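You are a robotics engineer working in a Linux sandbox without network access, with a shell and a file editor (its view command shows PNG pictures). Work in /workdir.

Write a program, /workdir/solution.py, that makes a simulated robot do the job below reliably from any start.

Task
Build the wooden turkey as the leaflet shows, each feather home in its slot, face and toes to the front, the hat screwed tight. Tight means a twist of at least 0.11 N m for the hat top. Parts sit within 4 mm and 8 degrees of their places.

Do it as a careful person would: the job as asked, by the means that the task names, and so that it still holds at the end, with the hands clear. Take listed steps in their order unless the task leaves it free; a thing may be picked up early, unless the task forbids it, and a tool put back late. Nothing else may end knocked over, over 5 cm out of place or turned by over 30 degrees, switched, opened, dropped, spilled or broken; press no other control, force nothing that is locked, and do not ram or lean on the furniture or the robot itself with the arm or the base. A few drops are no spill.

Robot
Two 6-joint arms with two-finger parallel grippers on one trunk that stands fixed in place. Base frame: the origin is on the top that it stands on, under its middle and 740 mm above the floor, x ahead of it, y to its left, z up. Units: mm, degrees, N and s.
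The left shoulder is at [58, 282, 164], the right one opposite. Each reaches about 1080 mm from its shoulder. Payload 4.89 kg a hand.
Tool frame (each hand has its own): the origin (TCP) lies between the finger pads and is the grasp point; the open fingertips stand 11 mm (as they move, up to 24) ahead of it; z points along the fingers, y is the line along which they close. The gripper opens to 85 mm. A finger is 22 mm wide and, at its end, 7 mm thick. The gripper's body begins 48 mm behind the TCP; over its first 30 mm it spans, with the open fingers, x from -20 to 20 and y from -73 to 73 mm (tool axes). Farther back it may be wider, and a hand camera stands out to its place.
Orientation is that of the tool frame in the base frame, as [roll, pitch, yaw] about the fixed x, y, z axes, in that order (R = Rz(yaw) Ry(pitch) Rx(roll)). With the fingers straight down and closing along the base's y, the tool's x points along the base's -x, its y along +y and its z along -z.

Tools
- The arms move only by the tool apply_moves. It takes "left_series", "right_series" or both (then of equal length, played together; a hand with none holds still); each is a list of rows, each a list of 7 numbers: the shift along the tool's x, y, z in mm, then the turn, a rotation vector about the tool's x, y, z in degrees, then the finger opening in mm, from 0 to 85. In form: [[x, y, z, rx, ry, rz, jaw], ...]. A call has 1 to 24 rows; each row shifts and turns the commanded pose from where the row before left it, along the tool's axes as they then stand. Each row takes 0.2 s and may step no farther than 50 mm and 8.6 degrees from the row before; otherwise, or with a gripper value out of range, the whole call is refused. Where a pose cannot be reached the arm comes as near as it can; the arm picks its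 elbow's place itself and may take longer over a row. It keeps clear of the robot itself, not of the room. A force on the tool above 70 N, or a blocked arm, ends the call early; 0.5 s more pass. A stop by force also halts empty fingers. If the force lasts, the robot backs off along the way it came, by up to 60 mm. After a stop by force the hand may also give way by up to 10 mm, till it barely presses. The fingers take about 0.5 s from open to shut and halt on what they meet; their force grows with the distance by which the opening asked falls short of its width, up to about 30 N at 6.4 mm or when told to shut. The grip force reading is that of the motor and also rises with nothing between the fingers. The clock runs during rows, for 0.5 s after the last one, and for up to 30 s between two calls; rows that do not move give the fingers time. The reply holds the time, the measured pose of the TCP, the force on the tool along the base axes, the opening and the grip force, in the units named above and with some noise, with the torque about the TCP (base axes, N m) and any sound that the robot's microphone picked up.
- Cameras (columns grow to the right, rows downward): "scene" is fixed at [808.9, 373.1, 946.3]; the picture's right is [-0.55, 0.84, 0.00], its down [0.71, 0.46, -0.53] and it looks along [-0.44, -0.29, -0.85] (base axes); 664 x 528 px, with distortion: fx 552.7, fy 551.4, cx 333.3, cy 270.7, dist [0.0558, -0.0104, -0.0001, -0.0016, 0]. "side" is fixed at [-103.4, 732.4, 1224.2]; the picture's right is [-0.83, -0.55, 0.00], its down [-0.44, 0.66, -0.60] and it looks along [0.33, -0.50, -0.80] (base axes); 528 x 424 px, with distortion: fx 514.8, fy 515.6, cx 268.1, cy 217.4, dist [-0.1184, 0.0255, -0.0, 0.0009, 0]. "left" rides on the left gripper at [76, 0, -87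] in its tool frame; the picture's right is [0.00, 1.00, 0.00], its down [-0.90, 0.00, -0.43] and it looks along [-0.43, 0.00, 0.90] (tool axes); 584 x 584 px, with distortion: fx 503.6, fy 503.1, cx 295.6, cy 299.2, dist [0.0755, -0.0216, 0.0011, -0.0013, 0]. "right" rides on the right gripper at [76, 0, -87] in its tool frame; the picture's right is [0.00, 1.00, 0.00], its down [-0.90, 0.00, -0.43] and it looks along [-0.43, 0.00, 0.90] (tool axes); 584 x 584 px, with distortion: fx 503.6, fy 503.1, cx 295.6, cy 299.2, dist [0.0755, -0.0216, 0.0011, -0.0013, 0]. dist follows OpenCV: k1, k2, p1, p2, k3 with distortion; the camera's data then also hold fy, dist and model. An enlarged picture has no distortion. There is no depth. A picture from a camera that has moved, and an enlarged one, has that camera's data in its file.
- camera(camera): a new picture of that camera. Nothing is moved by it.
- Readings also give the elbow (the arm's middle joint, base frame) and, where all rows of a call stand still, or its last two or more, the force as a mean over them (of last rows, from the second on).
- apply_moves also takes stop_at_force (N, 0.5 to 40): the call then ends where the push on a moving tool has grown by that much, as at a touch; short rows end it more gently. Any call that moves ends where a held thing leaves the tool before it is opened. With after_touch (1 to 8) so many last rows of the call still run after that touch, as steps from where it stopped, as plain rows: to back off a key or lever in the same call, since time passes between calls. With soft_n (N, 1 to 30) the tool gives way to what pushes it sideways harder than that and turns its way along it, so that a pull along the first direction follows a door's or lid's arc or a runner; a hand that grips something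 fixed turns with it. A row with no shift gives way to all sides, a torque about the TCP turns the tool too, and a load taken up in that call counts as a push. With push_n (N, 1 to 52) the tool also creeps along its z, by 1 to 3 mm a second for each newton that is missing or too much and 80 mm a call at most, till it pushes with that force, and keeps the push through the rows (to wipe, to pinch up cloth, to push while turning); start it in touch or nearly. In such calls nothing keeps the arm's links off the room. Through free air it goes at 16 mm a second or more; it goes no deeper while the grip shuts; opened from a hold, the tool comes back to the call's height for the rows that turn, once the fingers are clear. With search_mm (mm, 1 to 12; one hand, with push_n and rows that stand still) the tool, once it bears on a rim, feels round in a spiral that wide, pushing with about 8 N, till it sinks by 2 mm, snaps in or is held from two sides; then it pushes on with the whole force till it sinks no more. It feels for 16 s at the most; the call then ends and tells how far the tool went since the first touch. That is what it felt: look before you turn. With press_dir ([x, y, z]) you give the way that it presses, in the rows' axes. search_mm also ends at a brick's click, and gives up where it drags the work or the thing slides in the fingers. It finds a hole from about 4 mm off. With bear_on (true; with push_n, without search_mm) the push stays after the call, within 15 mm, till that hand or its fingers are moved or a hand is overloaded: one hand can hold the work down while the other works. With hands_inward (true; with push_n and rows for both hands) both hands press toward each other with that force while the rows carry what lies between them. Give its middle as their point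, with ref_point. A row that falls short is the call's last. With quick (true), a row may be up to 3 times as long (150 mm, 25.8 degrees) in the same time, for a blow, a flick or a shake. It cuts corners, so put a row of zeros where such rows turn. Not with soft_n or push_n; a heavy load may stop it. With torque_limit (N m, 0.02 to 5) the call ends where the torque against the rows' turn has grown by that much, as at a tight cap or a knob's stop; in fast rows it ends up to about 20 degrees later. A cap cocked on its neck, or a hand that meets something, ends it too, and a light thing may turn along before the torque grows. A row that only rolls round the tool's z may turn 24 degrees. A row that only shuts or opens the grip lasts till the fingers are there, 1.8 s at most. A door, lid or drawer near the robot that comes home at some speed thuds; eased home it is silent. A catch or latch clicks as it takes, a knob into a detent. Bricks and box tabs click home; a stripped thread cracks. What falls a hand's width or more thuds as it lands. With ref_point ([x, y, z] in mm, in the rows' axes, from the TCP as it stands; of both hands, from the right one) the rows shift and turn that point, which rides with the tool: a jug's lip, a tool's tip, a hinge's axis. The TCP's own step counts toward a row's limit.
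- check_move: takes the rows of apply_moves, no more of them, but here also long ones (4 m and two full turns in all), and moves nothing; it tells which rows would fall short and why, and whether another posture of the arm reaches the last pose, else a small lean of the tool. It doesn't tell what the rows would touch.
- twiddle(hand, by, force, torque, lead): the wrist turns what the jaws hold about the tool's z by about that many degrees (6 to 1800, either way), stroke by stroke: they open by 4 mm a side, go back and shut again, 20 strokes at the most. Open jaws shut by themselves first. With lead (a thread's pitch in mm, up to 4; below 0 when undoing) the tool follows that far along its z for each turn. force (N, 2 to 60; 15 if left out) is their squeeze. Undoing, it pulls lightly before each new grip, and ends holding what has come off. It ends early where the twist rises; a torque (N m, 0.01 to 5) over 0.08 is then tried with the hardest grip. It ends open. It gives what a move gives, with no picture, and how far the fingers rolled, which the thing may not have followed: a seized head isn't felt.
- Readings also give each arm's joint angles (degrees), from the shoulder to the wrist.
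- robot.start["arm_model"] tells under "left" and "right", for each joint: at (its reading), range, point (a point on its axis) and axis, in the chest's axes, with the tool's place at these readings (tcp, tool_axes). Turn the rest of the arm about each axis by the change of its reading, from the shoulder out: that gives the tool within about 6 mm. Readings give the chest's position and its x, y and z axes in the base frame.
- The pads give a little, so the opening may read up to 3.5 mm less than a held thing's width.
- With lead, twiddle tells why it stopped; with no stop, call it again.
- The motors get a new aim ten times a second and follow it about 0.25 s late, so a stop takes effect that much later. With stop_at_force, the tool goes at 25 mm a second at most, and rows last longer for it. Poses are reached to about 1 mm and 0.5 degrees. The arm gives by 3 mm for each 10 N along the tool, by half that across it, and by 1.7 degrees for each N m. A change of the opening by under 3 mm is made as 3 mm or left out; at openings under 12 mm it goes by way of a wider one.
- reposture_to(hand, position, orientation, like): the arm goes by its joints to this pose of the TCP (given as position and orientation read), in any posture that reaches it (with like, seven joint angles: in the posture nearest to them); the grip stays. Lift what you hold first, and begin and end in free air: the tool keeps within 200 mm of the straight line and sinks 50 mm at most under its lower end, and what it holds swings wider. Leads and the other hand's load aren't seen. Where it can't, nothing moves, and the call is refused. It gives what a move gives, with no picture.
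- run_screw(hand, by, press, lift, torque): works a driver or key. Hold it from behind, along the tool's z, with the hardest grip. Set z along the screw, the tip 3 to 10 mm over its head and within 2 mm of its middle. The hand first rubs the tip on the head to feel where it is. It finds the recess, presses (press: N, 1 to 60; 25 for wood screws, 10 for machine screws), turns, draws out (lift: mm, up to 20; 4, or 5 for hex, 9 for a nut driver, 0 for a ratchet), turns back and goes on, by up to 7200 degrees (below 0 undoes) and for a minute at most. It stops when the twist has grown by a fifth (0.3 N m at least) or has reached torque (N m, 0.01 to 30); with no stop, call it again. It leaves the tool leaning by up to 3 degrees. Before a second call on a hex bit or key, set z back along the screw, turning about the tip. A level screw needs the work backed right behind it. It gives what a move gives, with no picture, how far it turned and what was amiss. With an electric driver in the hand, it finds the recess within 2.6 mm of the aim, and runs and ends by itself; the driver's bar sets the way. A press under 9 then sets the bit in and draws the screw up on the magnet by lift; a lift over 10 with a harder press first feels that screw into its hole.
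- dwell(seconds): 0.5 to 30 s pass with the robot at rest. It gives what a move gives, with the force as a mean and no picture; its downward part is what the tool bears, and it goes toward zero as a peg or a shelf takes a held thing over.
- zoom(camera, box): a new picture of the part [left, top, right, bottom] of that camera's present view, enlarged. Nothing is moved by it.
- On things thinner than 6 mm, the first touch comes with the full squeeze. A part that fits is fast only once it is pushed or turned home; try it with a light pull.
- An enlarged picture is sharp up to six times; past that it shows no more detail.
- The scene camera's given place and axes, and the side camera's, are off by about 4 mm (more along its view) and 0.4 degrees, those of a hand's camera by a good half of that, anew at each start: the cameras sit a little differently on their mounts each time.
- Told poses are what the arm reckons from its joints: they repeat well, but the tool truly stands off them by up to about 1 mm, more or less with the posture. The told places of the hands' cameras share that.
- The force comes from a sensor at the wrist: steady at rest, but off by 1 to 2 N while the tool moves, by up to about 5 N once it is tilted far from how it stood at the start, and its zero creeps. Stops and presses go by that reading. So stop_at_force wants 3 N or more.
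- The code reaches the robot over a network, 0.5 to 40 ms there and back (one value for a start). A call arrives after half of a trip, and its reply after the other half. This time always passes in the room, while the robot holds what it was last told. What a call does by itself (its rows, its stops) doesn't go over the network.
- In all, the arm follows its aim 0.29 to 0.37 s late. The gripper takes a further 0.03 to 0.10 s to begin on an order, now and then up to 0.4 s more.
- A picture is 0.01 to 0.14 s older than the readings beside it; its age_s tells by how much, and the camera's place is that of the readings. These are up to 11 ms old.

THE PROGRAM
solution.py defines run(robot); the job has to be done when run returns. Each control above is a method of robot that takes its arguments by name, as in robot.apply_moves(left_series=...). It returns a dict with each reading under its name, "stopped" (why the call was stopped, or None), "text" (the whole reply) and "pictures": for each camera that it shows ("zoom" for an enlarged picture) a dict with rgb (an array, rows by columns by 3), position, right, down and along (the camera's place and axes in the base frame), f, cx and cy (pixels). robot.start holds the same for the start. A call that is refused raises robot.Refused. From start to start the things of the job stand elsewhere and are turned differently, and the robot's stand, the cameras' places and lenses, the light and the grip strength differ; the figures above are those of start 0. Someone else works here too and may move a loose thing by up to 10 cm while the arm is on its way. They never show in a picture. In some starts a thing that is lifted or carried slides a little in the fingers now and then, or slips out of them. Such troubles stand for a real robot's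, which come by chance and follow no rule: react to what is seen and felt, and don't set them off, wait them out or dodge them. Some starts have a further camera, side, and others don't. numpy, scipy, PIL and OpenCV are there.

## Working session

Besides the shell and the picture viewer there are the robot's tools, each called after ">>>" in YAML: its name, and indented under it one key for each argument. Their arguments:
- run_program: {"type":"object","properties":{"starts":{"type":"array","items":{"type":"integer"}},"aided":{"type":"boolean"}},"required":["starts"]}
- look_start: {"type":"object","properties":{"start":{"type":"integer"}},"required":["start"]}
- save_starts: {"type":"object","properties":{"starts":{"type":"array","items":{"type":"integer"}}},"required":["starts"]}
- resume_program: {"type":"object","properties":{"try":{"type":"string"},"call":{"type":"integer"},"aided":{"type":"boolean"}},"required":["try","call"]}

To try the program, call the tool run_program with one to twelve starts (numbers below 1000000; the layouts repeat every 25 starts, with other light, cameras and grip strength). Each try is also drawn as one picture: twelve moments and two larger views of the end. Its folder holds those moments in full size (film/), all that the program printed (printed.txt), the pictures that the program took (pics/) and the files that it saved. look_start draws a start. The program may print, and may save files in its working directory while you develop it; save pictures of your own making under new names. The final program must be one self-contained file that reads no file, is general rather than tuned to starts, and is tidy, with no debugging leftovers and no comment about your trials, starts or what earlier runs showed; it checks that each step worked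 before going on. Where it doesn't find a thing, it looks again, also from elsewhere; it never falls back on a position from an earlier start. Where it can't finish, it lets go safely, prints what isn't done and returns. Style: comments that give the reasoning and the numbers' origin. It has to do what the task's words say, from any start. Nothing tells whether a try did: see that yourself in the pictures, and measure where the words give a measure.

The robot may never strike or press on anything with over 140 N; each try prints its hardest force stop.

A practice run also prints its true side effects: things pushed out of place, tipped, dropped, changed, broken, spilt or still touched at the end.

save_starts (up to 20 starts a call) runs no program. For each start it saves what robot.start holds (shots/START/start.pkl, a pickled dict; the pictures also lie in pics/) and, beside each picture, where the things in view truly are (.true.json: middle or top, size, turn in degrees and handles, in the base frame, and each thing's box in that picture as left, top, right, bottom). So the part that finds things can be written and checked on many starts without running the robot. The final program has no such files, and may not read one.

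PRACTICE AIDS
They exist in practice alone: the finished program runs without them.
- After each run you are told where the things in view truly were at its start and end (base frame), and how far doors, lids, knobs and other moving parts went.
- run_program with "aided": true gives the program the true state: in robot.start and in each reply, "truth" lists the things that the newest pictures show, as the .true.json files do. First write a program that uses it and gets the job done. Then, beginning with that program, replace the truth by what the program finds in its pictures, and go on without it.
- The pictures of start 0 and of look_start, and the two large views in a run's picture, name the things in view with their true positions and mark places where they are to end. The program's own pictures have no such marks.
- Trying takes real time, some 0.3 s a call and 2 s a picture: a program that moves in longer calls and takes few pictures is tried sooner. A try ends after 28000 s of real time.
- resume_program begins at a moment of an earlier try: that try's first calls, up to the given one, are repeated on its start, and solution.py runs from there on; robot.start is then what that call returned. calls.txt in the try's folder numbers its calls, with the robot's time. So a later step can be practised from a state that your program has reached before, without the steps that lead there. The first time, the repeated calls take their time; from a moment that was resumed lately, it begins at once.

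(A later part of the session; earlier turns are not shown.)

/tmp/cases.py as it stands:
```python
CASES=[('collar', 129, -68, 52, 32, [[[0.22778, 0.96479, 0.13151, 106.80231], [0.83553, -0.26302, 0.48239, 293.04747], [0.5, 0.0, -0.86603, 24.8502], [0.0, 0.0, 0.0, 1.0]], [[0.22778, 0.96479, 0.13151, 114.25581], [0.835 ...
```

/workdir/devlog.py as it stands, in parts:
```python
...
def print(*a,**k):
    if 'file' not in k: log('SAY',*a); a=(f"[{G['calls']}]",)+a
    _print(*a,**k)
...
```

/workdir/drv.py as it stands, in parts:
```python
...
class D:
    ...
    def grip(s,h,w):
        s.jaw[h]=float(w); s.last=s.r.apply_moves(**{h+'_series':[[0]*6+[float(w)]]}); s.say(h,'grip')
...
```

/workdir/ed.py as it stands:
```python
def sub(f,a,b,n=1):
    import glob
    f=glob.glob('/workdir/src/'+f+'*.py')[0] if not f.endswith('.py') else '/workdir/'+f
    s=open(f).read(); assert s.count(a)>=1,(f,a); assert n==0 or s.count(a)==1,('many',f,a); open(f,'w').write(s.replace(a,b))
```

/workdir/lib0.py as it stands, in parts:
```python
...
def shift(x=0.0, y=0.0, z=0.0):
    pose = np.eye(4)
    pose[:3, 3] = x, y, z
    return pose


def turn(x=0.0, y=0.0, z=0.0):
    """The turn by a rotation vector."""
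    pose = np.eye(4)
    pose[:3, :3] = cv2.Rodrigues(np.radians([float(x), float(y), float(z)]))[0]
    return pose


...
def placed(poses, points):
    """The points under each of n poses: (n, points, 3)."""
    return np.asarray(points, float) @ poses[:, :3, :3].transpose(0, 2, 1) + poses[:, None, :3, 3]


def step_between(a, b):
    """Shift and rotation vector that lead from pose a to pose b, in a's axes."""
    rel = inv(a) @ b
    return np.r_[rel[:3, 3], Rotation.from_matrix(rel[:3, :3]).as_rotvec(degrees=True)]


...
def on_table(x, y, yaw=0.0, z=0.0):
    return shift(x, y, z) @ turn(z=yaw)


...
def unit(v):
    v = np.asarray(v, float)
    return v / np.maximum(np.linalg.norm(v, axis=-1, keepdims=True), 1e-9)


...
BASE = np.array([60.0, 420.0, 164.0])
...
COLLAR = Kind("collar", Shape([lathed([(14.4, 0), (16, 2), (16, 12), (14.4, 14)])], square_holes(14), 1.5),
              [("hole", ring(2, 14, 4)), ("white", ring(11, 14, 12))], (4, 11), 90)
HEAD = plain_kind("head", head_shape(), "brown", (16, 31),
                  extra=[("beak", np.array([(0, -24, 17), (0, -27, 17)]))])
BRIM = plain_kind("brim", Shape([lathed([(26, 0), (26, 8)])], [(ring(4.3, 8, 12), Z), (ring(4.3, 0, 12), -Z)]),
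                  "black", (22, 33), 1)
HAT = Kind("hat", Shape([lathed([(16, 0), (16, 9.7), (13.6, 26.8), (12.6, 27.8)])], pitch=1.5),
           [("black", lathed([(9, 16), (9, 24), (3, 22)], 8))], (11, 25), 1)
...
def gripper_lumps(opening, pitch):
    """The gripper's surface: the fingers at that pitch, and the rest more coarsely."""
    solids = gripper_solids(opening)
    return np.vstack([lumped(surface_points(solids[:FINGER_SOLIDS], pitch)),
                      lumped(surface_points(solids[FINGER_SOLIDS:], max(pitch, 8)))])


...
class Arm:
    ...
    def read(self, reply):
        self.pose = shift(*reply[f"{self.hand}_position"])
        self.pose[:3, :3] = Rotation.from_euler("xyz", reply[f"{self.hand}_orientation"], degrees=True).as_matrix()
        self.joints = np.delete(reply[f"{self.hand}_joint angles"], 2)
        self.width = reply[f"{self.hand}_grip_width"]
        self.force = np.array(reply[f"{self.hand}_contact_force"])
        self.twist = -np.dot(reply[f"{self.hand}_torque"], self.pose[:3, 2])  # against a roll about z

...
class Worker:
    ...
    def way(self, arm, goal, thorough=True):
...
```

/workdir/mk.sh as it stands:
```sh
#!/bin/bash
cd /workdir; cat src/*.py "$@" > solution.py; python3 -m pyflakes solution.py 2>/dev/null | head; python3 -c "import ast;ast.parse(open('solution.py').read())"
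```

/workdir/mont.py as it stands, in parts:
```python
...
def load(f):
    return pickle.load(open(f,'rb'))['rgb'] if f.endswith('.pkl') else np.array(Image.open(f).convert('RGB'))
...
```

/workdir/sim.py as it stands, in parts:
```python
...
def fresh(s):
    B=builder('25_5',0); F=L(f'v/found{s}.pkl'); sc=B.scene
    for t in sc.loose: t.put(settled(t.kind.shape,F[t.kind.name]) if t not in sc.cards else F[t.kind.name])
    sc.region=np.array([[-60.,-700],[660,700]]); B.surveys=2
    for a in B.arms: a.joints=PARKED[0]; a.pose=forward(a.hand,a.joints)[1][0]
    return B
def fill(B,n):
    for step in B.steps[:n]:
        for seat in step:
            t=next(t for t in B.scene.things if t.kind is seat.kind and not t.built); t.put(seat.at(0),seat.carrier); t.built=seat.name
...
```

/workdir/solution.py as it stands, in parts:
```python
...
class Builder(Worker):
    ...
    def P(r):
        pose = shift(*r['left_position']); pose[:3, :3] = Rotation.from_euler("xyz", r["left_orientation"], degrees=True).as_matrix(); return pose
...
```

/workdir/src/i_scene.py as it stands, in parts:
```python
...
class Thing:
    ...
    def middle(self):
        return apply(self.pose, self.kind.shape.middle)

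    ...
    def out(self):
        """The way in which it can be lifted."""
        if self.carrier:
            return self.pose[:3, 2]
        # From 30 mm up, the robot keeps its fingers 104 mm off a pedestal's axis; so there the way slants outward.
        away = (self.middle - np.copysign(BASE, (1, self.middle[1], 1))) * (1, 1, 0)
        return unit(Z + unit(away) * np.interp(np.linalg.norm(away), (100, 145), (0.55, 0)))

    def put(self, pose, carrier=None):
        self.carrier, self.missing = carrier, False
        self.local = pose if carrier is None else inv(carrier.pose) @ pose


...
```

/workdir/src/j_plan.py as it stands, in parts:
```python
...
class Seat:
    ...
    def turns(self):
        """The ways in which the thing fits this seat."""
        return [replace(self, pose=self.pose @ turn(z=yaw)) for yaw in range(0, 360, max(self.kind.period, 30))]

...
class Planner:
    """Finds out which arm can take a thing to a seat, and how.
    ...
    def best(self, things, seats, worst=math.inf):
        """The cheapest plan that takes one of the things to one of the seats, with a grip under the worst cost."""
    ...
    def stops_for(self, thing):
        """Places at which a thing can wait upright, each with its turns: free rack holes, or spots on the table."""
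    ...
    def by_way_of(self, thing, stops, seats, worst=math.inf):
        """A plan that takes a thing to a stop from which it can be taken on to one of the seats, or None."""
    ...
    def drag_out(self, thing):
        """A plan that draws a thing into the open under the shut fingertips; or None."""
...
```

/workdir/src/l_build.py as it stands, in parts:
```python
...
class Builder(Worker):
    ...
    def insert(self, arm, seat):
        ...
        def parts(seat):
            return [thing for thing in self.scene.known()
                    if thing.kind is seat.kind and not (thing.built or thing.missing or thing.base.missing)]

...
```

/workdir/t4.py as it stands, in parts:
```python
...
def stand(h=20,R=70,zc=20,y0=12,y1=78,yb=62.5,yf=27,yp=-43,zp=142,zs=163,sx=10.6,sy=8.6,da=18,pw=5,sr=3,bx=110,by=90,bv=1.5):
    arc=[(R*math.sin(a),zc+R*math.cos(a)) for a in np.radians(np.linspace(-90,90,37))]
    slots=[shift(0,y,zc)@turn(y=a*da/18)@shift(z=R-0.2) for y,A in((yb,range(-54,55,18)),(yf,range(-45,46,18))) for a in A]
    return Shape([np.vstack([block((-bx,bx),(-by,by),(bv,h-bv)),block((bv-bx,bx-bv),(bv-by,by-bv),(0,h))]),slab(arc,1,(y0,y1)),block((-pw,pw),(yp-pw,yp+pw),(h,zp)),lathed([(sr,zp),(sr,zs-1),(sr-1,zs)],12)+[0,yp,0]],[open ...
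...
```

>>> resume_program:
  try: "042_start16"
  call: 384

```text
start 16: the program ran to its end; ended at 632 s after 652 calls; force stops 0; side effects: none; picture: runs/048_start16/film.png
truly, at the start (base frame, mm): turkey stand middle [240.0, 44.0, 81.0], turned -99.0 degrees; red feather middle [324.0, 266.0, 75.0], turned -99.0 degrees; orange feather middle [350.0, 432.0, 75.0], turned -99.0 degrees; yellow feather middle [400.0, 339.0, 75.0], turned -99.0 degrees; green feather middle [332.0, 321.0, 75.0], turned -99.0 degrees; yellow feather middle [391.0, 284.0, 75.0], turned -99.0 degrees; orange feather middle [341.0, 377.0, 75.0], turned -99.0 degrees; red feather middle [409.0, 394.0, 75.0], turned -99.0 degrees; purple feather middle [484.0, -100.0, 51.0], turned -89.0 degrees; cream feather middle [420.0, -78.0, 51.0], turned -89.0 degrees; blue feather middle [483.0, -52.0, 51.0], turned -89.0 degrees; blue feather middle [418.0, -30.0, 51.0], turned -89.0 degrees; cream feather middle [485.0, -148.0, 51.0], turned -89.0 degrees; purple feather middle [421.0, -126.0, 51.0], turned -89.0 degrees; orange feet middle [421.0, 78.0, 5.0], turned 139.0 degrees; turkey body middle [436.0, -302.0, 28.0], turned -101.0 degrees
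truly, at the end (base frame, mm): turkey stand middle [240.0, 46.0, 81.0], turned -99.0 degrees; red feather middle [317.0, 129.0, 87.0], turned -99.0 degrees; orange feather middle [291.0, -33.0, 113.0], turned 81.0 degrees; yellow feather middle [296.0, -1.0, 129.0], turned -99.0 degrees; green feather middle [302.0, 35.0, 136.0], turned -99.0 degrees; yellow feather middle [308.0, 72.0, 129.0], turned 81.0 degrees; orange feather middle [314.0, 104.0, 113.0], turned -99.0 degrees; red feather middle [286.0, -58.0, 87.0], turned -99.0 degrees; purple feather middle [277.0, 106.0, 84.0], turned -99.0 degrees; cream feather middle [273.0, 83.0, 102.0], turned -99.0 degrees; blue feather middle [264.0, 26.0, 111.0], turned -99.0 degrees; blue feather middle [269.0, 56.0, 111.0], turned -99.0 degrees; cream feather middle [260.0, -1.0, 102.0], turned -99.0 degrees; purple feather middle [256.0, -24.0, 84.0], turned -99.0 degrees; orange feet middle [184.0, 55.0, 25.0], turned -100.0 degrees; turkey body middle [197.0, 52.0, 58.0], turned -9.0 degrees
('collar', 135, -27, 52, 32) 32 19 robot's body 8.0
('hat', 102, -39, 52, 32) 32 17, 18, 19 robot's body 10.0
('hat', 131, -44, 52, 32) 32 19 robot's body 5.0
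('collar', 140, -50, 52, 32) 32 19 robot's body 5.0
('head', 112, 3, 62, 42) 42 16, 17, 18, 19 robot's body 5.0
('head', 110, -57, 62, 42) 42 18, 19 robot's body 10.0
('hat', 115, 18, 52, 32) 52 17 robot's body 5.0
('brim', 139, -66, 72, 52) 52 19 robot's body 5.0
('collar', 135, -27, 52, 32) 52 19 robot's body 8.0
('hat', 102, -39, 52, 32) 52 17, 18, 19 robot's body 5.0
('hat', 131, -44, 52, 32) 52 19 robot's body 5.0
('hat', 111, -37, 52, 32) 52 17, 18 robot's body 6.0
('brim', 138, -28, 72, 52) 52 19 robot's body 6.0
('brim', 130, -43, 72, 52) 52 19 robot's body 5.0
('brim', 144, -5, 72, 52) 52 19 robot's body 4.0
('collar', 140, -50, 52, 32) 52 19 robot's body 5.0
('collar', 132, -18, 52, 32) 52 19 robot's body 4.0
('brim', 134, -11, 72, 52) 52 19 robot's body 5.0
('brim', 130, -40, 72, 52) 52 19 robot's body 5.0
('brim', 142, -75, 72, 52) 52 19 robot's body 8.0
('feet', 111, 14, 75, 55) 55 16, 17, 18, 19 robot's body 5.0
('feet', 110, -38, 75, 55) 55 17, 18, 19 robot's body 11.0
('feet', 110, -24, 76, 56) 56 19 robot's body 4.0
('feet', 114, -46, 76, 56) 56 17, 18, 19 robot's body 10.0
('body', 131, -94, 78, 58) 58 18, 19 robot's body 10.0
('body', 121, -31, 78, 58) 58 18, 19 robot's body 10.0
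('body', 121, 5, 78, 58) 58 18, 19 robot's body 8.0
('head', 112, 3, 62, 42) 62 17, 18, 19 robot's body 5.0
('brim', 139, -66, 72, 52) 72 19 robot's body 5.0
('brim', 138, -28, 72, 52) 72 19 robot's body 6.0
('brim', 130, -43, 72, 52) 72 17, 18, 19 robot's body 7.0
('brim', 144, -5, 72, 52) 72 19 robot's body 4.0
('brim', 134, -11, 72, 52) 72 19 robot's body 5.0
('brim', 130, -40, 72, 52) 72 17, 18, 19 robot's body 9.0
('brim', 142, -75, 72, 52) 72 19 robot's body 8.0
('feet', 114, -46, 76, 56) 76 17, 18, 19 robot's body 5.0
('wings', 127, -10, 85, 78) 78 19 robot's body 4.0
('wings', 136, 18, 85, 78) 78 16, 17, 18, 19 robot's body 8.0
('body', 131, -94, 78, 58) 78 16, 17, 18, 19 robot's body 4.0
('body', 136, -93, 78, 58) 78 18, 19 robot's body 7.0
('body', 121, -31, 78, 58) 78 18, 19 robot's body 5.0
('wings', 136, 18, 85, 78) 85 16, 17, 18, 19 robot's body 5.0
Counter({'free': 572, 'SHORT': 42, 'not reached': 8})
```

```bash
cd /workdir && ./mk.sh && cp solution.py lib0.py && cat > pg.py <<'EOF'
import pickle,re
from lib0 import *
exec(open('/tmp/cases.py').read())
free,bound,paths=pickle.load(open('/tmp/b2.pkl','rb'))
short={}
for l in open('runs/048_start16/printed.txt'):
    m=re.match(r"(\(.*\)) (\d+) (\d+)[\d, ]* robot's body ([\d.]+)",l)
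    if m: short[eval(m[1]),int(m[2])]=int(m[3]),float(m[4])
W=[];Bd=[]   # whole free ways, boundary poses
for point,poses,ok in paths:
    if ok: W.append((52,np.array(poses[8:])))
Bd+=[(52,P[None],'old') for P in bound if P[2,3]<106]
for c in CASES:
    G,H=np.array(c[5]); way=np.array([H+(G-H)*k/10 for k in range(11)])
    for jaw in set(c[3:5]):
        if (c[:5],jaw) in short:
            k,d=short[c[:5],jaw]; Bd.append((jaw,(way[k-9]+(H-G)*d/100)[None],c[:5]))
        else: W.append((jaw,way))
def rz(j,P):
    L=gripper_lumps(j,4).reshape(-1,3); p=placed(P,L); r=np.hypot(*(p-BASE)[...,:2].T).T; k=(r<150)&(p[...,2]<150); return r[k],p[...,2][k],np.broadcast_to(L,p.shape)[k]
Wd=[rz(*w) for w in W]; Bb=[rz(*b[:2]) for b in Bd]
def dist(a,r0,z0,z1): return np.hypot(np.maximum(a[0]-r0,0),a[1]-np.clip(a[1],z0,z1))
res=[]
for r0 in (0,20,40,55,65,75):
    for z0,z1 in ((30,30),(40,40),(50,50),(55,55),(60,60),(40,60),(30,60),(0,60),(40,70),(50,70),(0,40)):
        f=np.array([dist(a,r0,z0,z1).min(initial=200) for a in Wd]); b=np.array([dist(a,r0,z0,z1).min(initial=200) for a in Bb])
        t=np.percentile(b,95); res.append((round((f<t).mean(),2),r0,z0,z1,round(t),round(np.percentile(b,5)),round(b.std(),1)))
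for x in sorted(res)[:8]: print(x)
_,r0,z0,z1,*_=sorted(res)[0]
for a,b in zip(Bb,Bd):
    d=dist(a,r0,z0,z1)
    if b[2]!='old' and len(d): k=d.argmin(); print(b[2],b[0],round(d[k]),'r',round(a[0][k]),'z',round(a[1][k]),a[2][k].round())
EOF
python3 pg.py
```

```text
(np.float64(0.24), 0, 40, 60, 107, 86, np.float64(6.6))
(np.float64(0.24), 0, 40, 70, 107, 84, np.float64(7.3))
(np.float64(0.24), 20, 40, 60, 87, 68, np.float64(6.2))
(np.float64(0.24), 20, 40, 70, 87, 64, np.float64(7.1))
(np.float64(0.24), 40, 40, 60, 67, 50, np.float64(5.7))
(np.float64(0.24), 40, 40, 70, 67, 46, np.float64(6.8))
(np.float64(0.25), 20, 30, 60, 86, 68, np.float64(6.0))
(np.float64(0.25), 40, 30, 60, 67, 50, np.float64(5.5))
('hat', 115, 18, 52, 32) 52 106 r 106 z 38 [-10.  32.  18.]
('brim', 139, -66, 72, 52) 72 108 r 106 z 21 [ 10. -42.  13.]
('brim', 139, -66, 72, 52) 52 113 r 110 z 17 [ 10. -32.  18.]
('feet', 111, 14, 75, 55) 55 104 r 104 z 52 [ 10. -34.  18.]
('collar', 135, -27, 52, 32) 32 114 r 113 z 27 [  8. -30.  12.]
('collar', 135, -27, 52, 32) 52 108 r 107 z 22 [ 10. -32.  18.]
('hat', 102, -39, 52, 32) 32 106 r 106 z 45 [ 10. -22.  21.]
('hat', 102, -39, 52, 32) 52 106 r 106 z 40 [  8. -26.  20.]
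('feet', 110, -38, 75, 55) 55 106 r 106 z 42 [-10.  34.  18.]
('hat', 131, -44, 52, 32) 32 112 r 110 z 17 [ 10. -22.  21.]
('hat', 131, -44, 52, 32) 52 107 r 105 z 19 [ 10. -32.  18.]
('wings', 127, -10, 85, 78) 78 107 r 107 z 41 [ 8. 46. 13.]
('hat', 111, -37, 52, 32) 52 106 r 106 z 38 [-10.  32.  18.]
('wings', 136, 18, 85, 78) 85 104 r 103 z 77 [ 10. -49.   9.]
('wings', 136, 18, 85, 78) 78 104 r 103 z 75 [  8. -46.  13.]
('brim', 138, -28, 72, 52) 72 106 r 105 z 22 [ 10. -42.  13.]
('brim', 138, -28, 72, 52) 52 111 r 109 z 18 [ 10. -32.  18.]
('body', 131, -94, 78, 58) 58 105 r 105 z 46 [ 10. -36.  17.]
('body', 131, -94, 78, 58) 78 106 r 106 z 63 [  8. -46.  13.]
('brim', 130, -43, 72, 52) 72 105 r 105 z 43 [ 10. -42.  13.]
('brim', 130, -43, 72, 52) 52 107 r 104 z 17 [ 10. -32.  18.]
('body', 136, -93, 78, 58) 78 106 r 106 z 51 [ 11. -46.   9.]
('head', 112, 3, 62, 42) 42 105 r 105 z 55 [ 8. 28. 22.]
('head', 112, 3, 62, 42) 62 104 r 104 z 45 [ 6. 38. 19.]
('body', 121, -31, 78, 58) 58 105 r 105 z 46 [-10.  36.  17.]
('body', 121, -31, 78, 58) 78 107 r 107 z 44 [-8. 46. 13.]
('brim', 144, -5, 72, 52) 72 111 r 110 z 20 [ 10. -42.  13.]
('brim', 144, -5, 72, 52) 52 117 r 115 z 23 [  8. -40.   9.]
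('collar', 140, -50, 52, 32) 32 117 r 117 z 57 [ 14. -46. -23.]
('collar', 140, -50, 52, 32) 52 112 r 110 z 19 [ 10. -32.  18.]
('collar', 132, -18, 52, 32) 52 108 r 105 z 18 [ 10. -32.  18.]
('head', 110, -57, 62, 42) 42 106 r 106 z 37 [ 8. 21. 22.]
('brim', 134, -11, 72, 52) 72 106 r 104 z 21 [ 10. -42.  13.]
('brim', 134, -11, 72, 52) 52 110 r 107 z 17 [ 10. -32.  18.]
('brim', 130, -40, 72, 52) 72 106 r 106 z 45 [ 10. -42.  13.]
('brim', 130, -40, 72, 52) 52 107 r 104 z 17 [ 10. -32.  18.]
('brim', 142, -75, 72, 52) 72 108 r 107 z 24 [ 10. -42.  13.]
('brim', 142, -75, 72, 52) 52 114 r 113 z 27 [  8. -40.   9.]
('feet', 110, -24, 76, 56) 56 101 r 98 z 15 [-10.  34.  17.]
('feet', 114, -46, 76, 56) 56 106 r 106 z 44 [ 10. -34.  17.]
('feet', 114, -46, 76, 56) 76 106 r 106 z 41 [  8. -44.  14.]
('body', 121, 5, 78, 58) 58 101 r 101 z 47 [ 10. -36.  17.]
```

```bash
cd /workdir && cat > /tmp/p16.py <<'EOF'


def run(robot):
    import re
    r0 = robot.dwell(seconds=0.5)
    def P(r):
        pose = shift(*r['left_position']); pose[:3, :3] = Rotation.from_euler("xyz", r["left_orientation"], degrees=True).as_matrix(); return pose
    pose = P(r0)
    def rows_to(a, poses, jaw): return [[*map(float, step_between(x, y)), float(jaw)] for x, y in zip([a] + poses, poses)]
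    def say(n, r): print(n, r['left_position'], r['left_grip_width'], r['left_contact_force'], [l[:120] for l in r['text'].split('\n') if 'short' in l]); return P(r)
    robot.apply_moves(left_series=rows_to(pose, [pose] * 5, 85))
    now = say('down', robot.apply_moves(left_series=rows_to(pose, [shift(y=8, z=-10 * k) @ pose for k in range(8)], 85)))
    now = say('shut', robot.apply_moves(left_series=rows_to(now, [now] * 4, 32)))
    for name, d in (('up', (0, 0, 20)), ('down', (0, 0, -20)), ('in', (0, 3, 0)), ('out', (0, -20, 0)), ('out 2', (0, -2, 0)), ('out 5', (0, -5, 0)), ('slant', (0, -9, 20)), ('slant 45', (0, -20, 20)), ('side', (10, 0, 0))):
        r = robot.check_move(left_series=rows_to(now, [shift(*d) @ now], 32))
        print(name, r['text'][:110], list(r) if name == 'up' else '')
    now = say('slant', robot.apply_moves(left_series=rows_to(now, [shift(0, -8 * k, 18 * k) @ now for k in range(1, 6)], 32)))
EOF
./mk.sh /tmp/p16.py
```

```text
(no output)
```

>>> resume_program:
  try: "042_start16"
  call: 384

```text
start 16: the program ran to its end; ended at 564 s after 14 calls; force stops 0; side effects: none; picture: runs/049_start16/film.png
truly, at the start (base frame, mm): turkey stand middle [240.0, 44.0, 81.0], turned -99.0 degrees; red feather middle [324.0, 266.0, 75.0], turned -99.0 degrees; orange feather middle [350.0, 432.0, 75.0], turned -99.0 degrees; yellow feather middle [400.0, 339.0, 75.0], turned -99.0 degrees; green feather middle [332.0, 321.0, 75.0], turned -99.0 degrees; yellow feather middle [391.0, 284.0, 75.0], turned -99.0 degrees; orange feather middle [341.0, 377.0, 75.0], turned -99.0 degrees; red feather middle [409.0, 394.0, 75.0], turned -99.0 degrees; purple feather middle [484.0, -100.0, 51.0], turned -89.0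 degrees; cream feather middle [420.0, -78.0, 51.0], turned -89.0 degrees; blue feather middle [483.0, -52.0, 51.0], turned -89.0 degrees; blue feather middle [418.0, -30.0, 51.0], turned -89.0 degrees; cream feather middle [485.0, -148.0, 51.0], turned -89.0 degrees; purple feather middle [421.0, -126.0, 51.0], turned -89.0 degrees; orange feet middle [421.0, 78.0, 5.0], turned 139.0 degrees; turkey body middle [436.0, -302.0, 28.0], turned -101.0 degrees
truly, at the end (base frame, mm): turkey stand middle [240.0, 46.0, 81.0], turned -99.0 degrees; red feather middle [317.0, 129.0, 87.0], turned -99.0 degrees; orange feather middle [291.0, -33.0, 113.0], turned 81.0 degrees; yellow feather middle [296.0, -1.0, 129.0], turned -99.0 degrees; green feather middle [302.0, 35.0, 136.0], turned -99.0 degrees; yellow feather middle [308.0, 72.0, 129.0], turned 81.0 degrees; orange feather middle [314.0, 104.0, 113.0], turned -99.0 degrees; red feather middle [286.0, -58.0, 87.0], turned -99.0 degrees; purple feather middle [277.0, 106.0, 84.0], turned -99.0 degrees; cream feather middle [273.0, 83.0, 102.0], turned -99.0 degrees; blue feather middle [264.0, 26.0, 111.0], turned -99.0 degrees; blue feather middle [269.0, 56.0, 111.0], turned -99.0 degrees; cream feather middle [260.0, -1.0, 102.0], turned -99.0 degrees; purple feather middle [256.0, -24.0, 84.0], turned -99.0 degrees; orange feet middle [184.0, 55.0, 25.0], turned -100.0 degrees; turkey body middle [197.0, 52.0, 58.0], turned -9.0 degrees
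down [65.4, 304.2, 50.2] 85.1 [-1.0, 0.9, 2.3] []
shut [64.5, 299.3, 50.5] 32.3 [-5.7, -13.2, 3.2] []
up every row is in reach ['stopped', 'text', 'every row is in reach', 'pictures']
down every row is in reach 
in every row is in reach 
out every row is in reach 
out 2 every row is in reach 
out 5 every row is in reach 
slant every row is in reach 
slant 45 every row is in reach 
side every row is in reach 
slant [64.3, 263.3, 139.8] 31.5 [-0.9, 1.0, 2.4] []
```

```bash
cd /workdir && cat > /tmp/e.py <<'EOF'
import sys
sys.path.insert(0, '/workdir')
from ed import sub
sub('i_', '''        # From 30 mm up, the robot keeps its fingers 104 mm off a pedestal's axis; so there the way slants outward.
        away = (self.middle - np.copysign(BASE, (1, self.middle[1], 1))) * (1, 1, 0)
        return unit(Z + unit(away) * np.interp(np.linalg.norm(away), (100, 145), (0.55, 0)))
''', '''        # Some 50 mm up, the robot keeps its fingers 105 mm off a pedestal's axis. A thing that lies under
        # this bulge is taken out at a slant of 30 degrees.
        away = (self.corners - np.copysign(BASE, (1, self.middle[1], 1))) * (1, 1, 0)
        return unit(Z + unit(away.mean(0)) * np.interp(np.linalg.norm(away, axis=1).min(), (100, 130), (0.58, 0)))
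''')
EOF
python3 /tmp/e.py && ./mk.sh && cat > l16.py <<'EOF'
from sim import *
for yaw in range(0,30,5):
  for xy in ((66,312),(80,316),(50,310)):
    B=fresh(0); sc=B.scene; sc.stand.put(on_table(240,46,-99)); sc.racks[0].put(on_table(368,344,-99)); sc.racks[1].put(on_table(452,-89,-89))
    sc.cards[0].put(on_table(540,350,0)); sc.cards[1].put(on_table(560,-300,0)); fill(B,5)
    sc.parts[COLLAR].put(on_table(*xy,yaw)); sc.parts[HEAD].put(on_table(200,-200)); sc.parts[BRIM].put(on_table(250,520)); sc.parts[HAT].put(on_table(280,-140))
    P=Planner(sc,B.arms); t=sc.parts[COLLAR]; seat=B.steps[5][0]; out=[]
    for k in range(5):
        p=P.best([t],seat.turns()) or P.by_way_of(t,P.stops_for(t),seat.turns()); w='pick'
        if not p: p=P.drag_out(t); w='drag'
        if not p: out.append('NONE'); break
        T=t.pose@p.grip.tool; out.append(f"{w} {p.arm.hand[0]} {p.seat.name} tilt {np.degrees(np.arccos(-T[2,2])):.0f} dir {np.degrees(np.arctan2(T[1,2],T[0,2])):.0f}")
        p.arm.misses+=[T,T@turn(z=180)]
    print(yaw,xy,' | '.join(out))
EOF
time python3 l16.py
```

```text
0 (66, 312) pick l collar tilt 45 dir 90 | pick l collar tilt 60 dir 90 | pick l collar tilt 45 dir 90 | pick l collar tilt 60 dir 90 | pick l collar tilt 45 dir 90
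0 (80, 316) pick l collar tilt 60 dir 90 | pick l collar tilt 60 dir 90 | pick l collar tilt 60 dir 90 | drag l None tilt 60 dir 90 | drag l None tilt 60 dir 90
0 (50, 310) pick l collar tilt 45 dir 90 | pick l collar tilt 45 dir 90 | pick l collar tilt 30 dir 90 | pick l collar tilt 60 dir 90 | pick l collar tilt 45 dir 90
5 (66, 312) pick l collar tilt 45 dir 95 | pick l collar tilt 60 dir 95 | pick l collar tilt 45 dir 95 | pick l collar tilt 60 dir 95 | pick l collar tilt 45 dir 95
5 (80, 316) pick l collar tilt 60 dir 95 | pick l collar tilt 60 dir 95 | pick l collar tilt 60 dir 95 | drag l None tilt 60 dir 90 | drag l None tilt 60 dir 90
5 (50, 310) pick l collar tilt 45 dir 95 | pick l collar tilt 45 dir 65 | pick l collar tilt 45 dir 95 | pick l collar tilt 60 dir 95 | pick l collar tilt 30 dir 95
10 (66, 312) pick l collar tilt 45 dir 100 | pick l collar tilt 60 dir 100 | pick l collar tilt 45 dir 100 | pick l collar tilt 60 dir 100 | pick l collar tilt 45 dir 100
10 (80, 316) pick l collar tilt 60 dir 100 | pick l collar tilt 60 dir 100 | pick l collar tilt 60 dir 100 | drag l None tilt 60 dir 90 | drag l None tilt 60 dir 90
10 (50, 310) pick l collar tilt 45 dir 100 | pick l collar tilt 45 dir 70 | pick l collar tilt 60 dir 100 | pick l collar tilt 45 dir 100 | pick l collar tilt 45 dir 70
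15 (66, 312) pick l collar tilt 45 dir 105 | pick l collar tilt 45 dir 75 | pick l collar tilt 60 dir 105 | pick l collar tilt 45 dir 105 | pick l collar tilt 45 dir 75
15 (80, 316) drag l None tilt 60 dir 90 | drag l None tilt 60 dir 90 | drag l None tilt 60 dir 90 | drag l None tilt 60 dir 90 | drag l None tilt 60 dir 90
15 (50, 310) pick l collar tilt 45 dir 75 | pick l collar tilt 60 dir 105 | pick l collar tilt 45 dir 75 | pick l collar tilt 30 dir 75 | pick l collar tilt 60 dir 105
20 (66, 312) pick l collar tilt 45 dir 80 | pick l collar tilt 45 dir 80 | pick l collar tilt 45 dir 110 | pick l collar tilt 45 dir 80 | pick l collar tilt 45 dir 110
20 (80, 316) pick l collar tilt 60 dir 80 | pick l collar tilt 60 dir 80 | pick l collar tilt 60 dir 80 | drag l None tilt 60 dir 90 | drag l None tilt 60 dir 90
20 (50, 310) pick l collar tilt 45 dir 80 | pick l collar tilt 60 dir 110 | pick l collar tilt 45 dir 80 | pick l collar tilt 30 dir 80 | pick l collar tilt 60 dir 110
25 (66, 312) pick l collar tilt 45 dir 85 | pick l collar tilt 45 dir 85 | pick l collar tilt 60 dir 85 | pick l collar tilt 45 dir 85 | pick l collar tilt 60 dir 85
25 (80, 316) pick l collar tilt 60 dir 85 | pick l collar tilt 60 dir 85 | pick l collar tilt 60 dir 85 | drag l None tilt 60 dir 90 | drag l None tilt 60 dir 90
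25 (50, 310) pick l collar tilt 45 dir 85 | pick l collar tilt 45 dir 85 | pick l collar tilt 30 dir 85 | pick l collar tilt 45 dir 85 | pick l collar tilt 30 dir 85
real	3m1.555s
user	3m1.870s
sys	0m0.156s
```

```bash
cd /workdir && ./mk.sh && awk 'length>120 {print FILENAME": "FNR}' src/*.py; cp solution.py final_v7.py; rm -rf src_v7; cp -r src src_v7; export OMP_NUM_THREADS=1 OPENBLAS_NUM_THREADS=1 && timeout 560 python3 sim2.py 0 13 2>&1 | tail -13; tail -8 solution.py
```

```text
0 (246,83;-91) OK 18s rows 1456 slide(15,0)
1 (501,81;-170) OK 19s rows 1372 slide(47,36)
2 (370,-87;13) OK 16s rows 1409 
3 (191,19;-90) OK 20s rows 1499 slide(30,0) relay:short purple
5 (167,65;-92) OK 15s rows 1341 slide(54,-24)
6 (367,-0;96) OK 12s rows 1278 
4 (228,-117;-168) OK 36s rows 1667 slide(15,0) relay:hat
7 (382,145;-95) OK 17s rows 1566 relay:long red show
8 (232,-34;-170) OK 14s rows 1375 
9 (268,79;-85) OK 13s rows 1343 slide(15,0)
10 (289,-29;-90) OK 17s rows 1323 
12 (401,-122;89) OK 27s rows 1478 relay:feet relay:hat
11 (298,121;-89) OK 39s rows 1314 relay:short purple


def run(robot):
    builder = Builder(robot)
    builder.build()
    builder.leave()
    left = [seat.name for step in builder.open_seats() for seat in step]
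    print("Not done: " + ", ".join(left) + "." if left else "The turkey is built and its hat is tight.")
```

>>> run_program:
  starts: [41,19,20,21,22,23,24]

```text
start 41: the program ran to its end; ended at 831 s after 476 calls; force stops 0; side effects: none; picture: runs/050_start41/film.png
truly, at the start (base frame, mm): turkey stand middle [240.0, 44.0, 81.0], turned -99.0 degrees; red feather middle [324.0, 266.0, 75.0], turned -99.0 degrees; orange feather middle [350.0, 432.0, 75.0], turned -99.0 degrees; yellow feather middle [400.0, 339.0, 75.0], turned -99.0 degrees; green feather middle [332.0, 321.0, 75.0], turned -99.0 degrees; yellow feather middle [391.0, 284.0, 75.0], turned -99.0 degrees; orange feather middle [341.0, 377.0, 75.0], turned -99.0 degrees; red feather middle [409.0, 394.0, 75.0], turned -99.0 degrees; purple feather middle [484.0, -100.0, 51.0], turned -89.0 degrees; cream feather middle [420.0, -78.0, 51.0], turned -89.0 degrees; blue feather middle [483.0, -52.0, 51.0], turned -89.0 degrees; blue feather middle [418.0, -30.0, 51.0], turned -89.0 degrees; cream feather middle [485.0, -148.0, 51.0], turned -89.0 degrees; purple feather middle [421.0, -126.0, 51.0], turned -89.0 degrees; orange feet middle [421.0, 78.0, 5.0], turned 139.0 degrees; turkey body middle [436.0, -302.0, 28.0], turned -101.0 degrees
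truly, at the end (base frame, mm): turkey stand middle [238.0, 47.0, 81.0], turned -99.0 degrees; red feather middle [315.0, 130.0, 87.0], turned -99.0 degrees; orange feather middle [288.0, -31.0, 113.0], turned 81.0 degrees; yellow feather middle [294.0, 0.0, 129.0], turned -99.0 degrees; green feather middle [300.0, 37.0, 136.0], turned -99.0 degrees; yellow feather middle [306.0, 74.0, 129.0], turned -99.0 degrees; orange feather middle [311.0, 106.0, 113.0], turned -99.0 degrees; red feather middle [284.0, -56.0, 87.0], turned 81.0 degrees; purple feather middle [275.0, 108.0, 84.0], turned -99.0 degrees; cream feather middle [271.0, 85.0, 102.0], turned -99.0 degrees; blue feather middle [262.0, 28.0, 111.0], turned -99.0 degrees; blue feather middle [267.0, 58.0, 111.0], turned -99.0 degrees; cream feather middle [257.0, 1.0, 102.0], turned -99.0 degrees; purple feather middle [254.0, -22.0, 84.0], turned -99.0 degrees; orange feet middle [182.0, 57.0, 25.0], turned -100.0 degrees; turkey body middle [195.0, 54.0, 58.0], turned -9.0 degrees
Trying again: the short blue feather did not go in.
The turkey is built and its hat is tight.

start 19: the program ran to its end; ended at 831 s after 460 calls; force stops 0; side effects: none; picture: runs/050_start19/film.png
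truly, at the start (base frame, mm): turkey stand middle [403.0, -1.0, 81.0], turned -85.0 degrees; red feather middle [337.0, 176.0, 75.0], turned -105.0 degrees; orange feather middle [380.0, 339.0, 75.0], turned -105.0 degrees; yellow feather middle [420.0, 241.0, 75.0], turned -105.0 degrees; green feather middle [351.0, 230.0, 75.0], turned -105.0 degrees; yellow feather middle [406.0, 187.0, 75.0], turned -105.0 degrees; orange feather middle [366.0, 285.0, 75.0], turned -105.0 degrees; red feather middle [435.0, 295.0, 75.0], turned -105.0 degrees; purple feather middle [355.0, -310.0, 51.0], turned -96.0 degrees; cream feather middle [294.0, -279.0, 51.0], turned -96.0 degrees; blue feather middle [360.0, -262.0, 51.0], turned -96.0 degrees; blue feather middle [299.0, -232.0, 51.0], turned -96.0 degrees; cream feather middle [350.0, -358.0, 51.0], turned -96.0 degrees; purple feather middle [289.0, -327.0, 51.0], turned -96.0 degrees; orange feet middle [199.0, -25.0, 5.0], turned 17.0 degrees; turkey body middle [115.0, -139.0, 28.0], turned -137.0 degrees
truly, at the end (base frame, mm): turkey stand middle [402.0, -3.0, 81.0], turned -84.0 degrees; red feather middle [475.0, -90.0, 87.0], turned 96.0 degrees; orange feather middle [473.0, -65.0, 113.0], turned -84.0 degrees; yellow feather middle [470.0, -33.0, 129.0], turned -84.0 degrees; green feather middle [465.0, 4.0, 136.0], turned -84.0 degrees; yellow feather middle [462.0, 41.0, 129.0], turned -84.0 degrees; orange feather middle [460.0, 73.0, 113.0], turned -84.0 degrees; red feather middle [455.0, 98.0, 87.0], turned -84.0 degrees; purple feather middle [423.0, 65.0, 84.0], turned -84.0 degrees; cream feather middle [425.0, 42.0, 102.0], turned -84.0 degrees; blue feather middle [431.0, -15.0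, 111.0], turned -84.0 degrees; blue feather middle [428.0, 15.0, 111.0], turned -84.0 degrees; cream feather middle [434.0, -43.0, 102.0], turned -84.0 degrees; purple feather middle [436.0, -66.0, 84.0], turned -84.0 degrees; orange feet middle [347.0, -9.0, 25.0], turned -83.0 degrees; turkey body middle [360.0, -8.0, 58.0], turned -84.0 degrees
Trying again: the feet has shifted in the fingers.
The turkey is built and its hat is tight.

start 20: the program ran to its end; ended at 887 s after 516 calls; force stops 0; side effects: none; picture: runs/050_start20/film.png
truly, at the start (base frame, mm): turkey stand middle [252.0, 55.0, 81.0], turned 114.0 degrees; red feather middle [279.0, 274.0, 75.0], turned -104.0 degrees; orange feather middle [319.0, 438.0, 75.0], turned -104.0 degrees; yellow feather middle [361.0, 341.0, 75.0], turned -104.0 degrees; green feather middle [292.0, 329.0, 75.0], turned -104.0 degrees; yellow feather middle [347.0, 286.0, 75.0], turned -104.0 degrees; orange feather middle [305.0, 383.0, 75.0], turned -104.0 degrees; red feather middle [374.0, 395.0, 75.0], turned -104.0 degrees; purple feather middle [317.0, -197.0, 51.0], turned -70.0 degrees; cream feather middle [249.0, -197.0, 51.0], turned -70.0 degrees; blue feather middle [300.0, -152.0, 51.0], turned -70.0 degrees; blue feather middle [232.0, -152.0, 51.0], turned -70.0 degrees; cream feather middle [334.0, -242.0, 51.0], turned -70.0 degrees; purple feather middle [265.0, -242.0, 51.0], turned -70.0 degrees; orange feet middle [422.0, -297.0, 5.0], turned 80.0 degrees; turkey body middle [495.0, 81.0, 28.0], turned -136.0 degrees
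truly, at the end (base frame, mm): turkey stand middle [252.0, 56.0, 81.0], turned 113.0 degrees; red feather middle [232.0, -55.0, 87.0], turned 113.0 degrees; orange feather middle [167.0, 95.0, 113.0], turned -67.0 degrees; yellow feather middle [180.0, 65.0, 129.0], turned 113.0 degrees; green feather middle [194.0, 32.0, 136.0], turned 113.0 degrees; yellow feather middle [210.0, -3.0, 129.0], turned 113.0 degrees; orange feather middle [222.0, -32.0, 113.0], turned 113.0 degrees; red feather middle [157.0, 118.0, 87.0], turned -67.0 degrees; purple feather middle [254.0, -15.0, 84.0], turned -67.0 degrees; cream feather middle [244.0, 6.0, 102.0], turned -67.0 degrees; blue feather middle [234.0, 31.0, 111.0], turned -67.0 degrees; blue feather middle [221.0, 60.0, 111.0], turned -67.0 degrees; cream feather middle [211.0, 85.0, 102.0], turned 113.0 degrees; purple feather middle [201.0, 106.0, 84.0], turned 113.0 degrees; orange feet middle [304.0, 79.0, 25.0], turned 114.0 degrees; turkey body middle [291.0, 73.0, 58.0], turned -158.0 degrees
Trying again: the short purple feather did not go in.
Trying again: the short cream feather did not go in.
Trying again: the short cream feather did not go in.
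Trying again: the feet did not go in.
The turkey is built and its hat is tight.

start 21: the program ran to its end; ended at 853 s after 492 calls; force stops 0; side effects: none; picture: runs/050_start21/film.png
truly, at the start (base frame, mm): turkey stand middle [353.0, 134.0, 81.0], turned 179.0 degrees; red feather middle [381.0, 269.0, 75.0], turned -85.0 degrees; orange feather middle [366.0, 436.0, 75.0], turned -85.0 degrees; yellow feather middle [437.0, 358.0, 75.0], turned -85.0 degrees; green feather middle [376.0, 325.0, 75.0], turned -85.0 degrees; yellow feather middle [442.0, 302.0, 75.0], turned -85.0 degrees; orange feather middle [371.0, 381.0, 75.0], turned -85.0 degrees; red feather middle [432.0, 414.0, 75.0], turned -85.0 degrees; purple feather middle [347.0, -186.0, 51.0], turned -103.0 degrees; cream feather middle [290.0, -147.0, 51.0], turned -103.0 degrees; blue feather middle [358.0, -139.0, 51.0], turned -103.0 degrees; blue feather middle [301.0, -101.0, 51.0], turned -103.0 degrees; cream feather middle [336.0, -232.0, 51.0], turned -103.0 degrees; purple feather middle [279.0, -194.0, 51.0], turned -103.0 degrees; orange feet middle [71.0, -149.0, 5.0], turned 166.0 degrees; turkey body middle [191.0, 87.0, 28.0], turned -99.0 degrees
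truly, at the end (base frame, mm): turkey stand middle [353.0, 100.0, 81.0], turned 180.0 degrees; red feather middle [447.0, 36.0, 87.0], turned 180.0 degrees; orange feather middle [284.0, 36.0, 113.0], turned 180.0 degrees; yellow feather middle [316.0, 36.0, 129.0], turned 180.0 degrees; green feather middle [353.0, 37.0, 136.0], turned 180.0 degrees; yellow feather middle [390.0, 36.0, 129.0], turned 180.0 degrees; orange feather middle [422.0, 35.0, 113.0], turned 180.0 degrees; red feather middle [258.0, 38.0, 87.0], turned 0.0 degrees; purple feather middle [419.0, 73.0, 84.0], turned 0.0 degrees; cream feather middle [396.0, 72.0, 102.0], turned 0.0 degrees; blue feather middle [338.0, 73.0, 111.0], turned 0.0 degrees; blue feather middle [369.0, 73.0, 111.0], turned 180.0 degrees; cream feather middle [311.0, 73.0, 102.0], turned 0.0 degrees; purple feather middle [287.0, 73.0, 84.0], turned 180.0 degrees; orange feet middle [354.0, 156.0, 25.0], turned 179.0 degrees; turkey body middle [354.0, 143.0, 58.0], turned -86.0 degrees
Trying again: the long orange feather did not go in.
The turkey is built and its hat is tight.

start 22: the program ran to its end; ended at 2755 s after 889 calls; force stops 0; side effects: none; picture: runs/050_start22/film.png
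truly, at the start (base frame, mm): turkey stand middle [305.0, 92.0, 81.0], turned -89.0 degrees; red feather middle [287.0, 314.0, 75.0], turned -100.0 degrees; orange feather middle [317.0, 479.0, 75.0], turned -100.0 degrees; yellow feather middle [365.0, 385.0, 75.0], turned -100.0 degrees; green feather middle [297.0, 369.0, 75.0], turned -100.0 degrees; yellow feather middle [355.0, 330.0, 75.0], turned -100.0 degrees; orange feather middle [307.0, 424.0, 75.0], turned -100.0 degrees; red feather middle [375.0, 441.0, 75.0], turned -100.0 degrees; purple feather middle [379.0, -153.0, 51.0], turned -99.0 degrees; cream feather middle [319.0, -119.0, 51.0], turned -99.0 degrees; blue feather middle [386.0, -105.0, 51.0], turned -99.0 degrees; blue feather middle [327.0, -72.0, 51.0], turned -99.0 degrees; cream feather middle [371.0, -200.0, 51.0], turned -99.0 degrees; purple feather middle [312.0, -166.0, 51.0], turned -99.0 degrees; orange feet middle [334.0, -379.0, 5.0], turned -82.0 degrees; turkey body middle [161.0, -55.0, 28.0], turned 1.0 degrees
truly, at the end (base frame, mm): turkey stand middle [286.0, 96.0, 81.0], turned -85.0 degrees; red feather middle [359.0, 8.0, 87.0], turned 95.0 degrees; orange feather middle [355.0, 33.0, 113.0], turned 95.0 degrees; yellow feather middle [354.0, 65.0, 129.0], turned 95.0 degrees; green feather middle [349.0, 102.0, 136.0], turned -85.0 degrees; yellow feather middle [346.0, 139.0, 129.0], turned -85.0 degrees; orange feather middle [343.0, 171.0, 113.0], turned -85.0 degrees; red feather middle [340.0, 196.0, 87.0], turned -85.0 degrees; purple feather middle [307.0, 164.0, 84.0], turned -85.0 degrees; cream feather middle [309.0, 141.0, 102.0], turned -85.0 degrees; blue feather middle [312.0, 114.0, 111.0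], turned -85.0 degrees; blue feather middle [314.0, 83.0, 111.0], turned -85.0 degrees; cream feather middle [317.0, 56.0, 102.0], turned -85.0 degrees; purple feather middle [320.0, 33.0, 84.0], turned -85.0 degrees; orange feet middle [230.0, 91.0, 25.0], turned -84.0 degrees; turkey body middle [243.0, 92.0, 58.0], turned 6.0 degrees
Trying again: the short cream feather did not go in.
Trying again: the left arm did not get through: stopped in row 6 (left hand): the held thing left the tool; the commanded pose is now the measured one.
Trying again: there is no way yet to mount the wings.
Trying again: there is no way yet to mount the wings.
Trying again: there is no way yet to mount the wings.
Trying again: there is no way yet to mount the wings.
Trying again: there is no way yet to mount the wings.
Trying again: there is no way yet to mount the wings.
Trying again: there is no way yet to mount the wings.
Trying again: there is no way yet to mount the wings.
Trying again: there is no way yet to mount the wings.
Trying again: the wings is not where it was.
Trying again: there is no way yet to mount the wings.
Trying again: there is no way yet to mount the wings.
Not done: wings, collar, head, brim, hat.

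start 23: the program ran to its end; ended at 770 s after 446 calls; force stops 0; side effects: none; picture: runs/050_start23/film.png
truly, at the start (base frame, mm): turkey stand middle [301.0, 56.0, 81.0], turned -69.0 degrees; red feather middle [244.0, 292.0, 75.0], turned -111.0 degrees; orange feather middle [305.0, 448.0, 75.0], turned -111.0 degrees; yellow feather middle [334.0, 347.0, 75.0], turned -111.0 degrees; green feather middle [265.0, 344.0, 75.0], turned -111.0 degrees; yellow feather middle [314.0, 295.0, 75.0], turned -111.0 degrees; orange feather middle [285.0, 396.0, 75.0], turned -111.0 degrees; red feather middle [355.0, 399.0, 75.0], turned -111.0 degrees; purple feather middle [322.0, -195.0, 51.0], turned -90.0 degrees; cream feather middle [258.0, -171.0, 51.0], turned -90.0 degrees; blue feather middle [323.0, -147.0, 51.0], turned -90.0 degrees; blue feather middle [259.0, -123.0, 51.0], turned -90.0 degrees; cream feather middle [322.0, -243.0, 51.0], turned -90.0 degrees; purple feather middle [258.0, -219.0, 51.0], turned -90.0 degrees; orange feet middle [493.0, 103.0, 5.0], turned 124.0 degrees; turkey body middle [112.0, -197.0, 28.0], turned -47.0 degrees
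truly, at the end (base frame, mm): turkey stand middle [301.0, 55.0, 81.0], turned -69.0 degrees; red feather middle [393.0, -11.0, 87.0], turned 111.0 degrees; orange feather middle [385.0, 13.0, 113.0], turned 111.0 degrees; yellow feather middle [372.0, 43.0, 129.0], turned -69.0 degrees; green feather middle [359.0, 77.0, 136.0], turned -69.0 degrees; yellow feather middle [347.0, 113.0, 129.0], turned -69.0 degrees; orange feather middle [336.0, 143.0, 113.0], turned -69.0 degrees; red feather middle [326.0, 166.0, 87.0], turned -69.0 degrees; purple feather middle [303.0, 126.0, 84.0], turned -69.0 degrees; cream feather middle [341.0, 25.0, 102.0], turned -69.0 degrees; blue feather middle [320.0, 79.0, 111.0], turned -69.0 degrees; blue feather middle [331.0, 50.0, 111.0], turned -69.0 degrees; cream feather middle [311.0, 105.0, 102.0], turned -69.0 degrees; purple feather middle [349.0, 3.0, 84.0], turned -69.0 degrees; orange feet middle [247.0, 35.0, 25.0], turned -69.0 degrees; turkey body middle [260.0, 40.0, 58.0], turned 25.0 degrees
The turkey is built and its hat is tight.

start 24: the program ran to its end; ended at 1099 s after 548 calls; force stops 0; side effects: none; picture: runs/050_start24/film.png
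truly, at the start (base frame, mm): turkey stand middle [307.0, 103.0, 81.0], turned -91.0 degrees; red feather middle [355.0, 281.0, 75.0], turned -111.0 degrees; orange feather middle [414.0, 438.0, 75.0], turned -111.0 degrees; yellow feather middle [444.0, 337.0, 75.0], turned -111.0 degrees; green feather middle [375.0, 334.0, 75.0], turned -111.0 degrees; yellow feather middle [425.0, 285.0, 75.0], turned -111.0 degrees; orange feather middle [394.0, 386.0, 75.0], turned -111.0 degrees; red feather middle [464.0, 390.0, 75.0], turned -111.0 degrees; purple feather middle [410.0, -225.0, 51.0], turned -102.0 degrees; cream feather middle [352.0, -188.0, 51.0], turned -102.0 degrees; blue feather middle [420.0, -178.0, 51.0], turned -102.0 degrees; blue feather middle [363.0, -141.0, 51.0], turned -102.0 degrees; cream feather middle [399.0, -272.0, 51.0], turned -102.0 degrees; purple feather middle [342.0, -235.0, 51.0], turned -102.0 degrees; orange feet middle [505.0, 136.0, 5.0], turned -55.0 degrees; turkey body middle [244.0, -257.0, 28.0], turned 177.0 degrees
truly, at the end (base frame, mm): turkey stand middle [306.0, 102.0, 81.0], turned -90.0 degrees; red feather middle [369.0, 197.0, 87.0], turned -90.0 degrees; orange feather middle [371.0, 33.0, 113.0], turned 90.0 degrees; yellow feather middle [371.0, 65.0, 129.0], turned -90.0 degrees; green feather middle [369.0, 102.0, 136.0], turned 90.0 degrees; yellow feather middle [371.0, 139.0, 129.0], turned -90.0 degrees; orange feather middle [371.0, 171.0, 113.0], turned -90.0 degrees; red feather middle [369.0, 8.0, 87.0], turned 90.0 degrees; purple feather middle [333.0, 36.0, 84.0], turned -90.0 degrees; cream feather middle [334.0, 145.0, 102.0], turned -90.0 degrees; blue feather middle [334.0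, 87.0, 111.0], turned -90.0 degrees; blue feather middle [333.0, 118.0, 111.0], turned -90.0 degrees; cream feather middle [333.0, 60.0, 102.0], turned -90.0 degrees; purple feather middle [334.0, 168.0, 84.0], turned -90.0 degrees; orange feet middle [250.0, 102.0, 25.0], turned -90.0 degrees; turkey body middle [264.0, 102.0, 58.0], turned 90.0 degrees
Trying again: the long green feather did not go in.
Trying again: the right arm did not get through: stopped in row 9 (right hand): the held thing left the tool; the commanded pose is now the measured one.
The turkey is built and its hat is tight.
```

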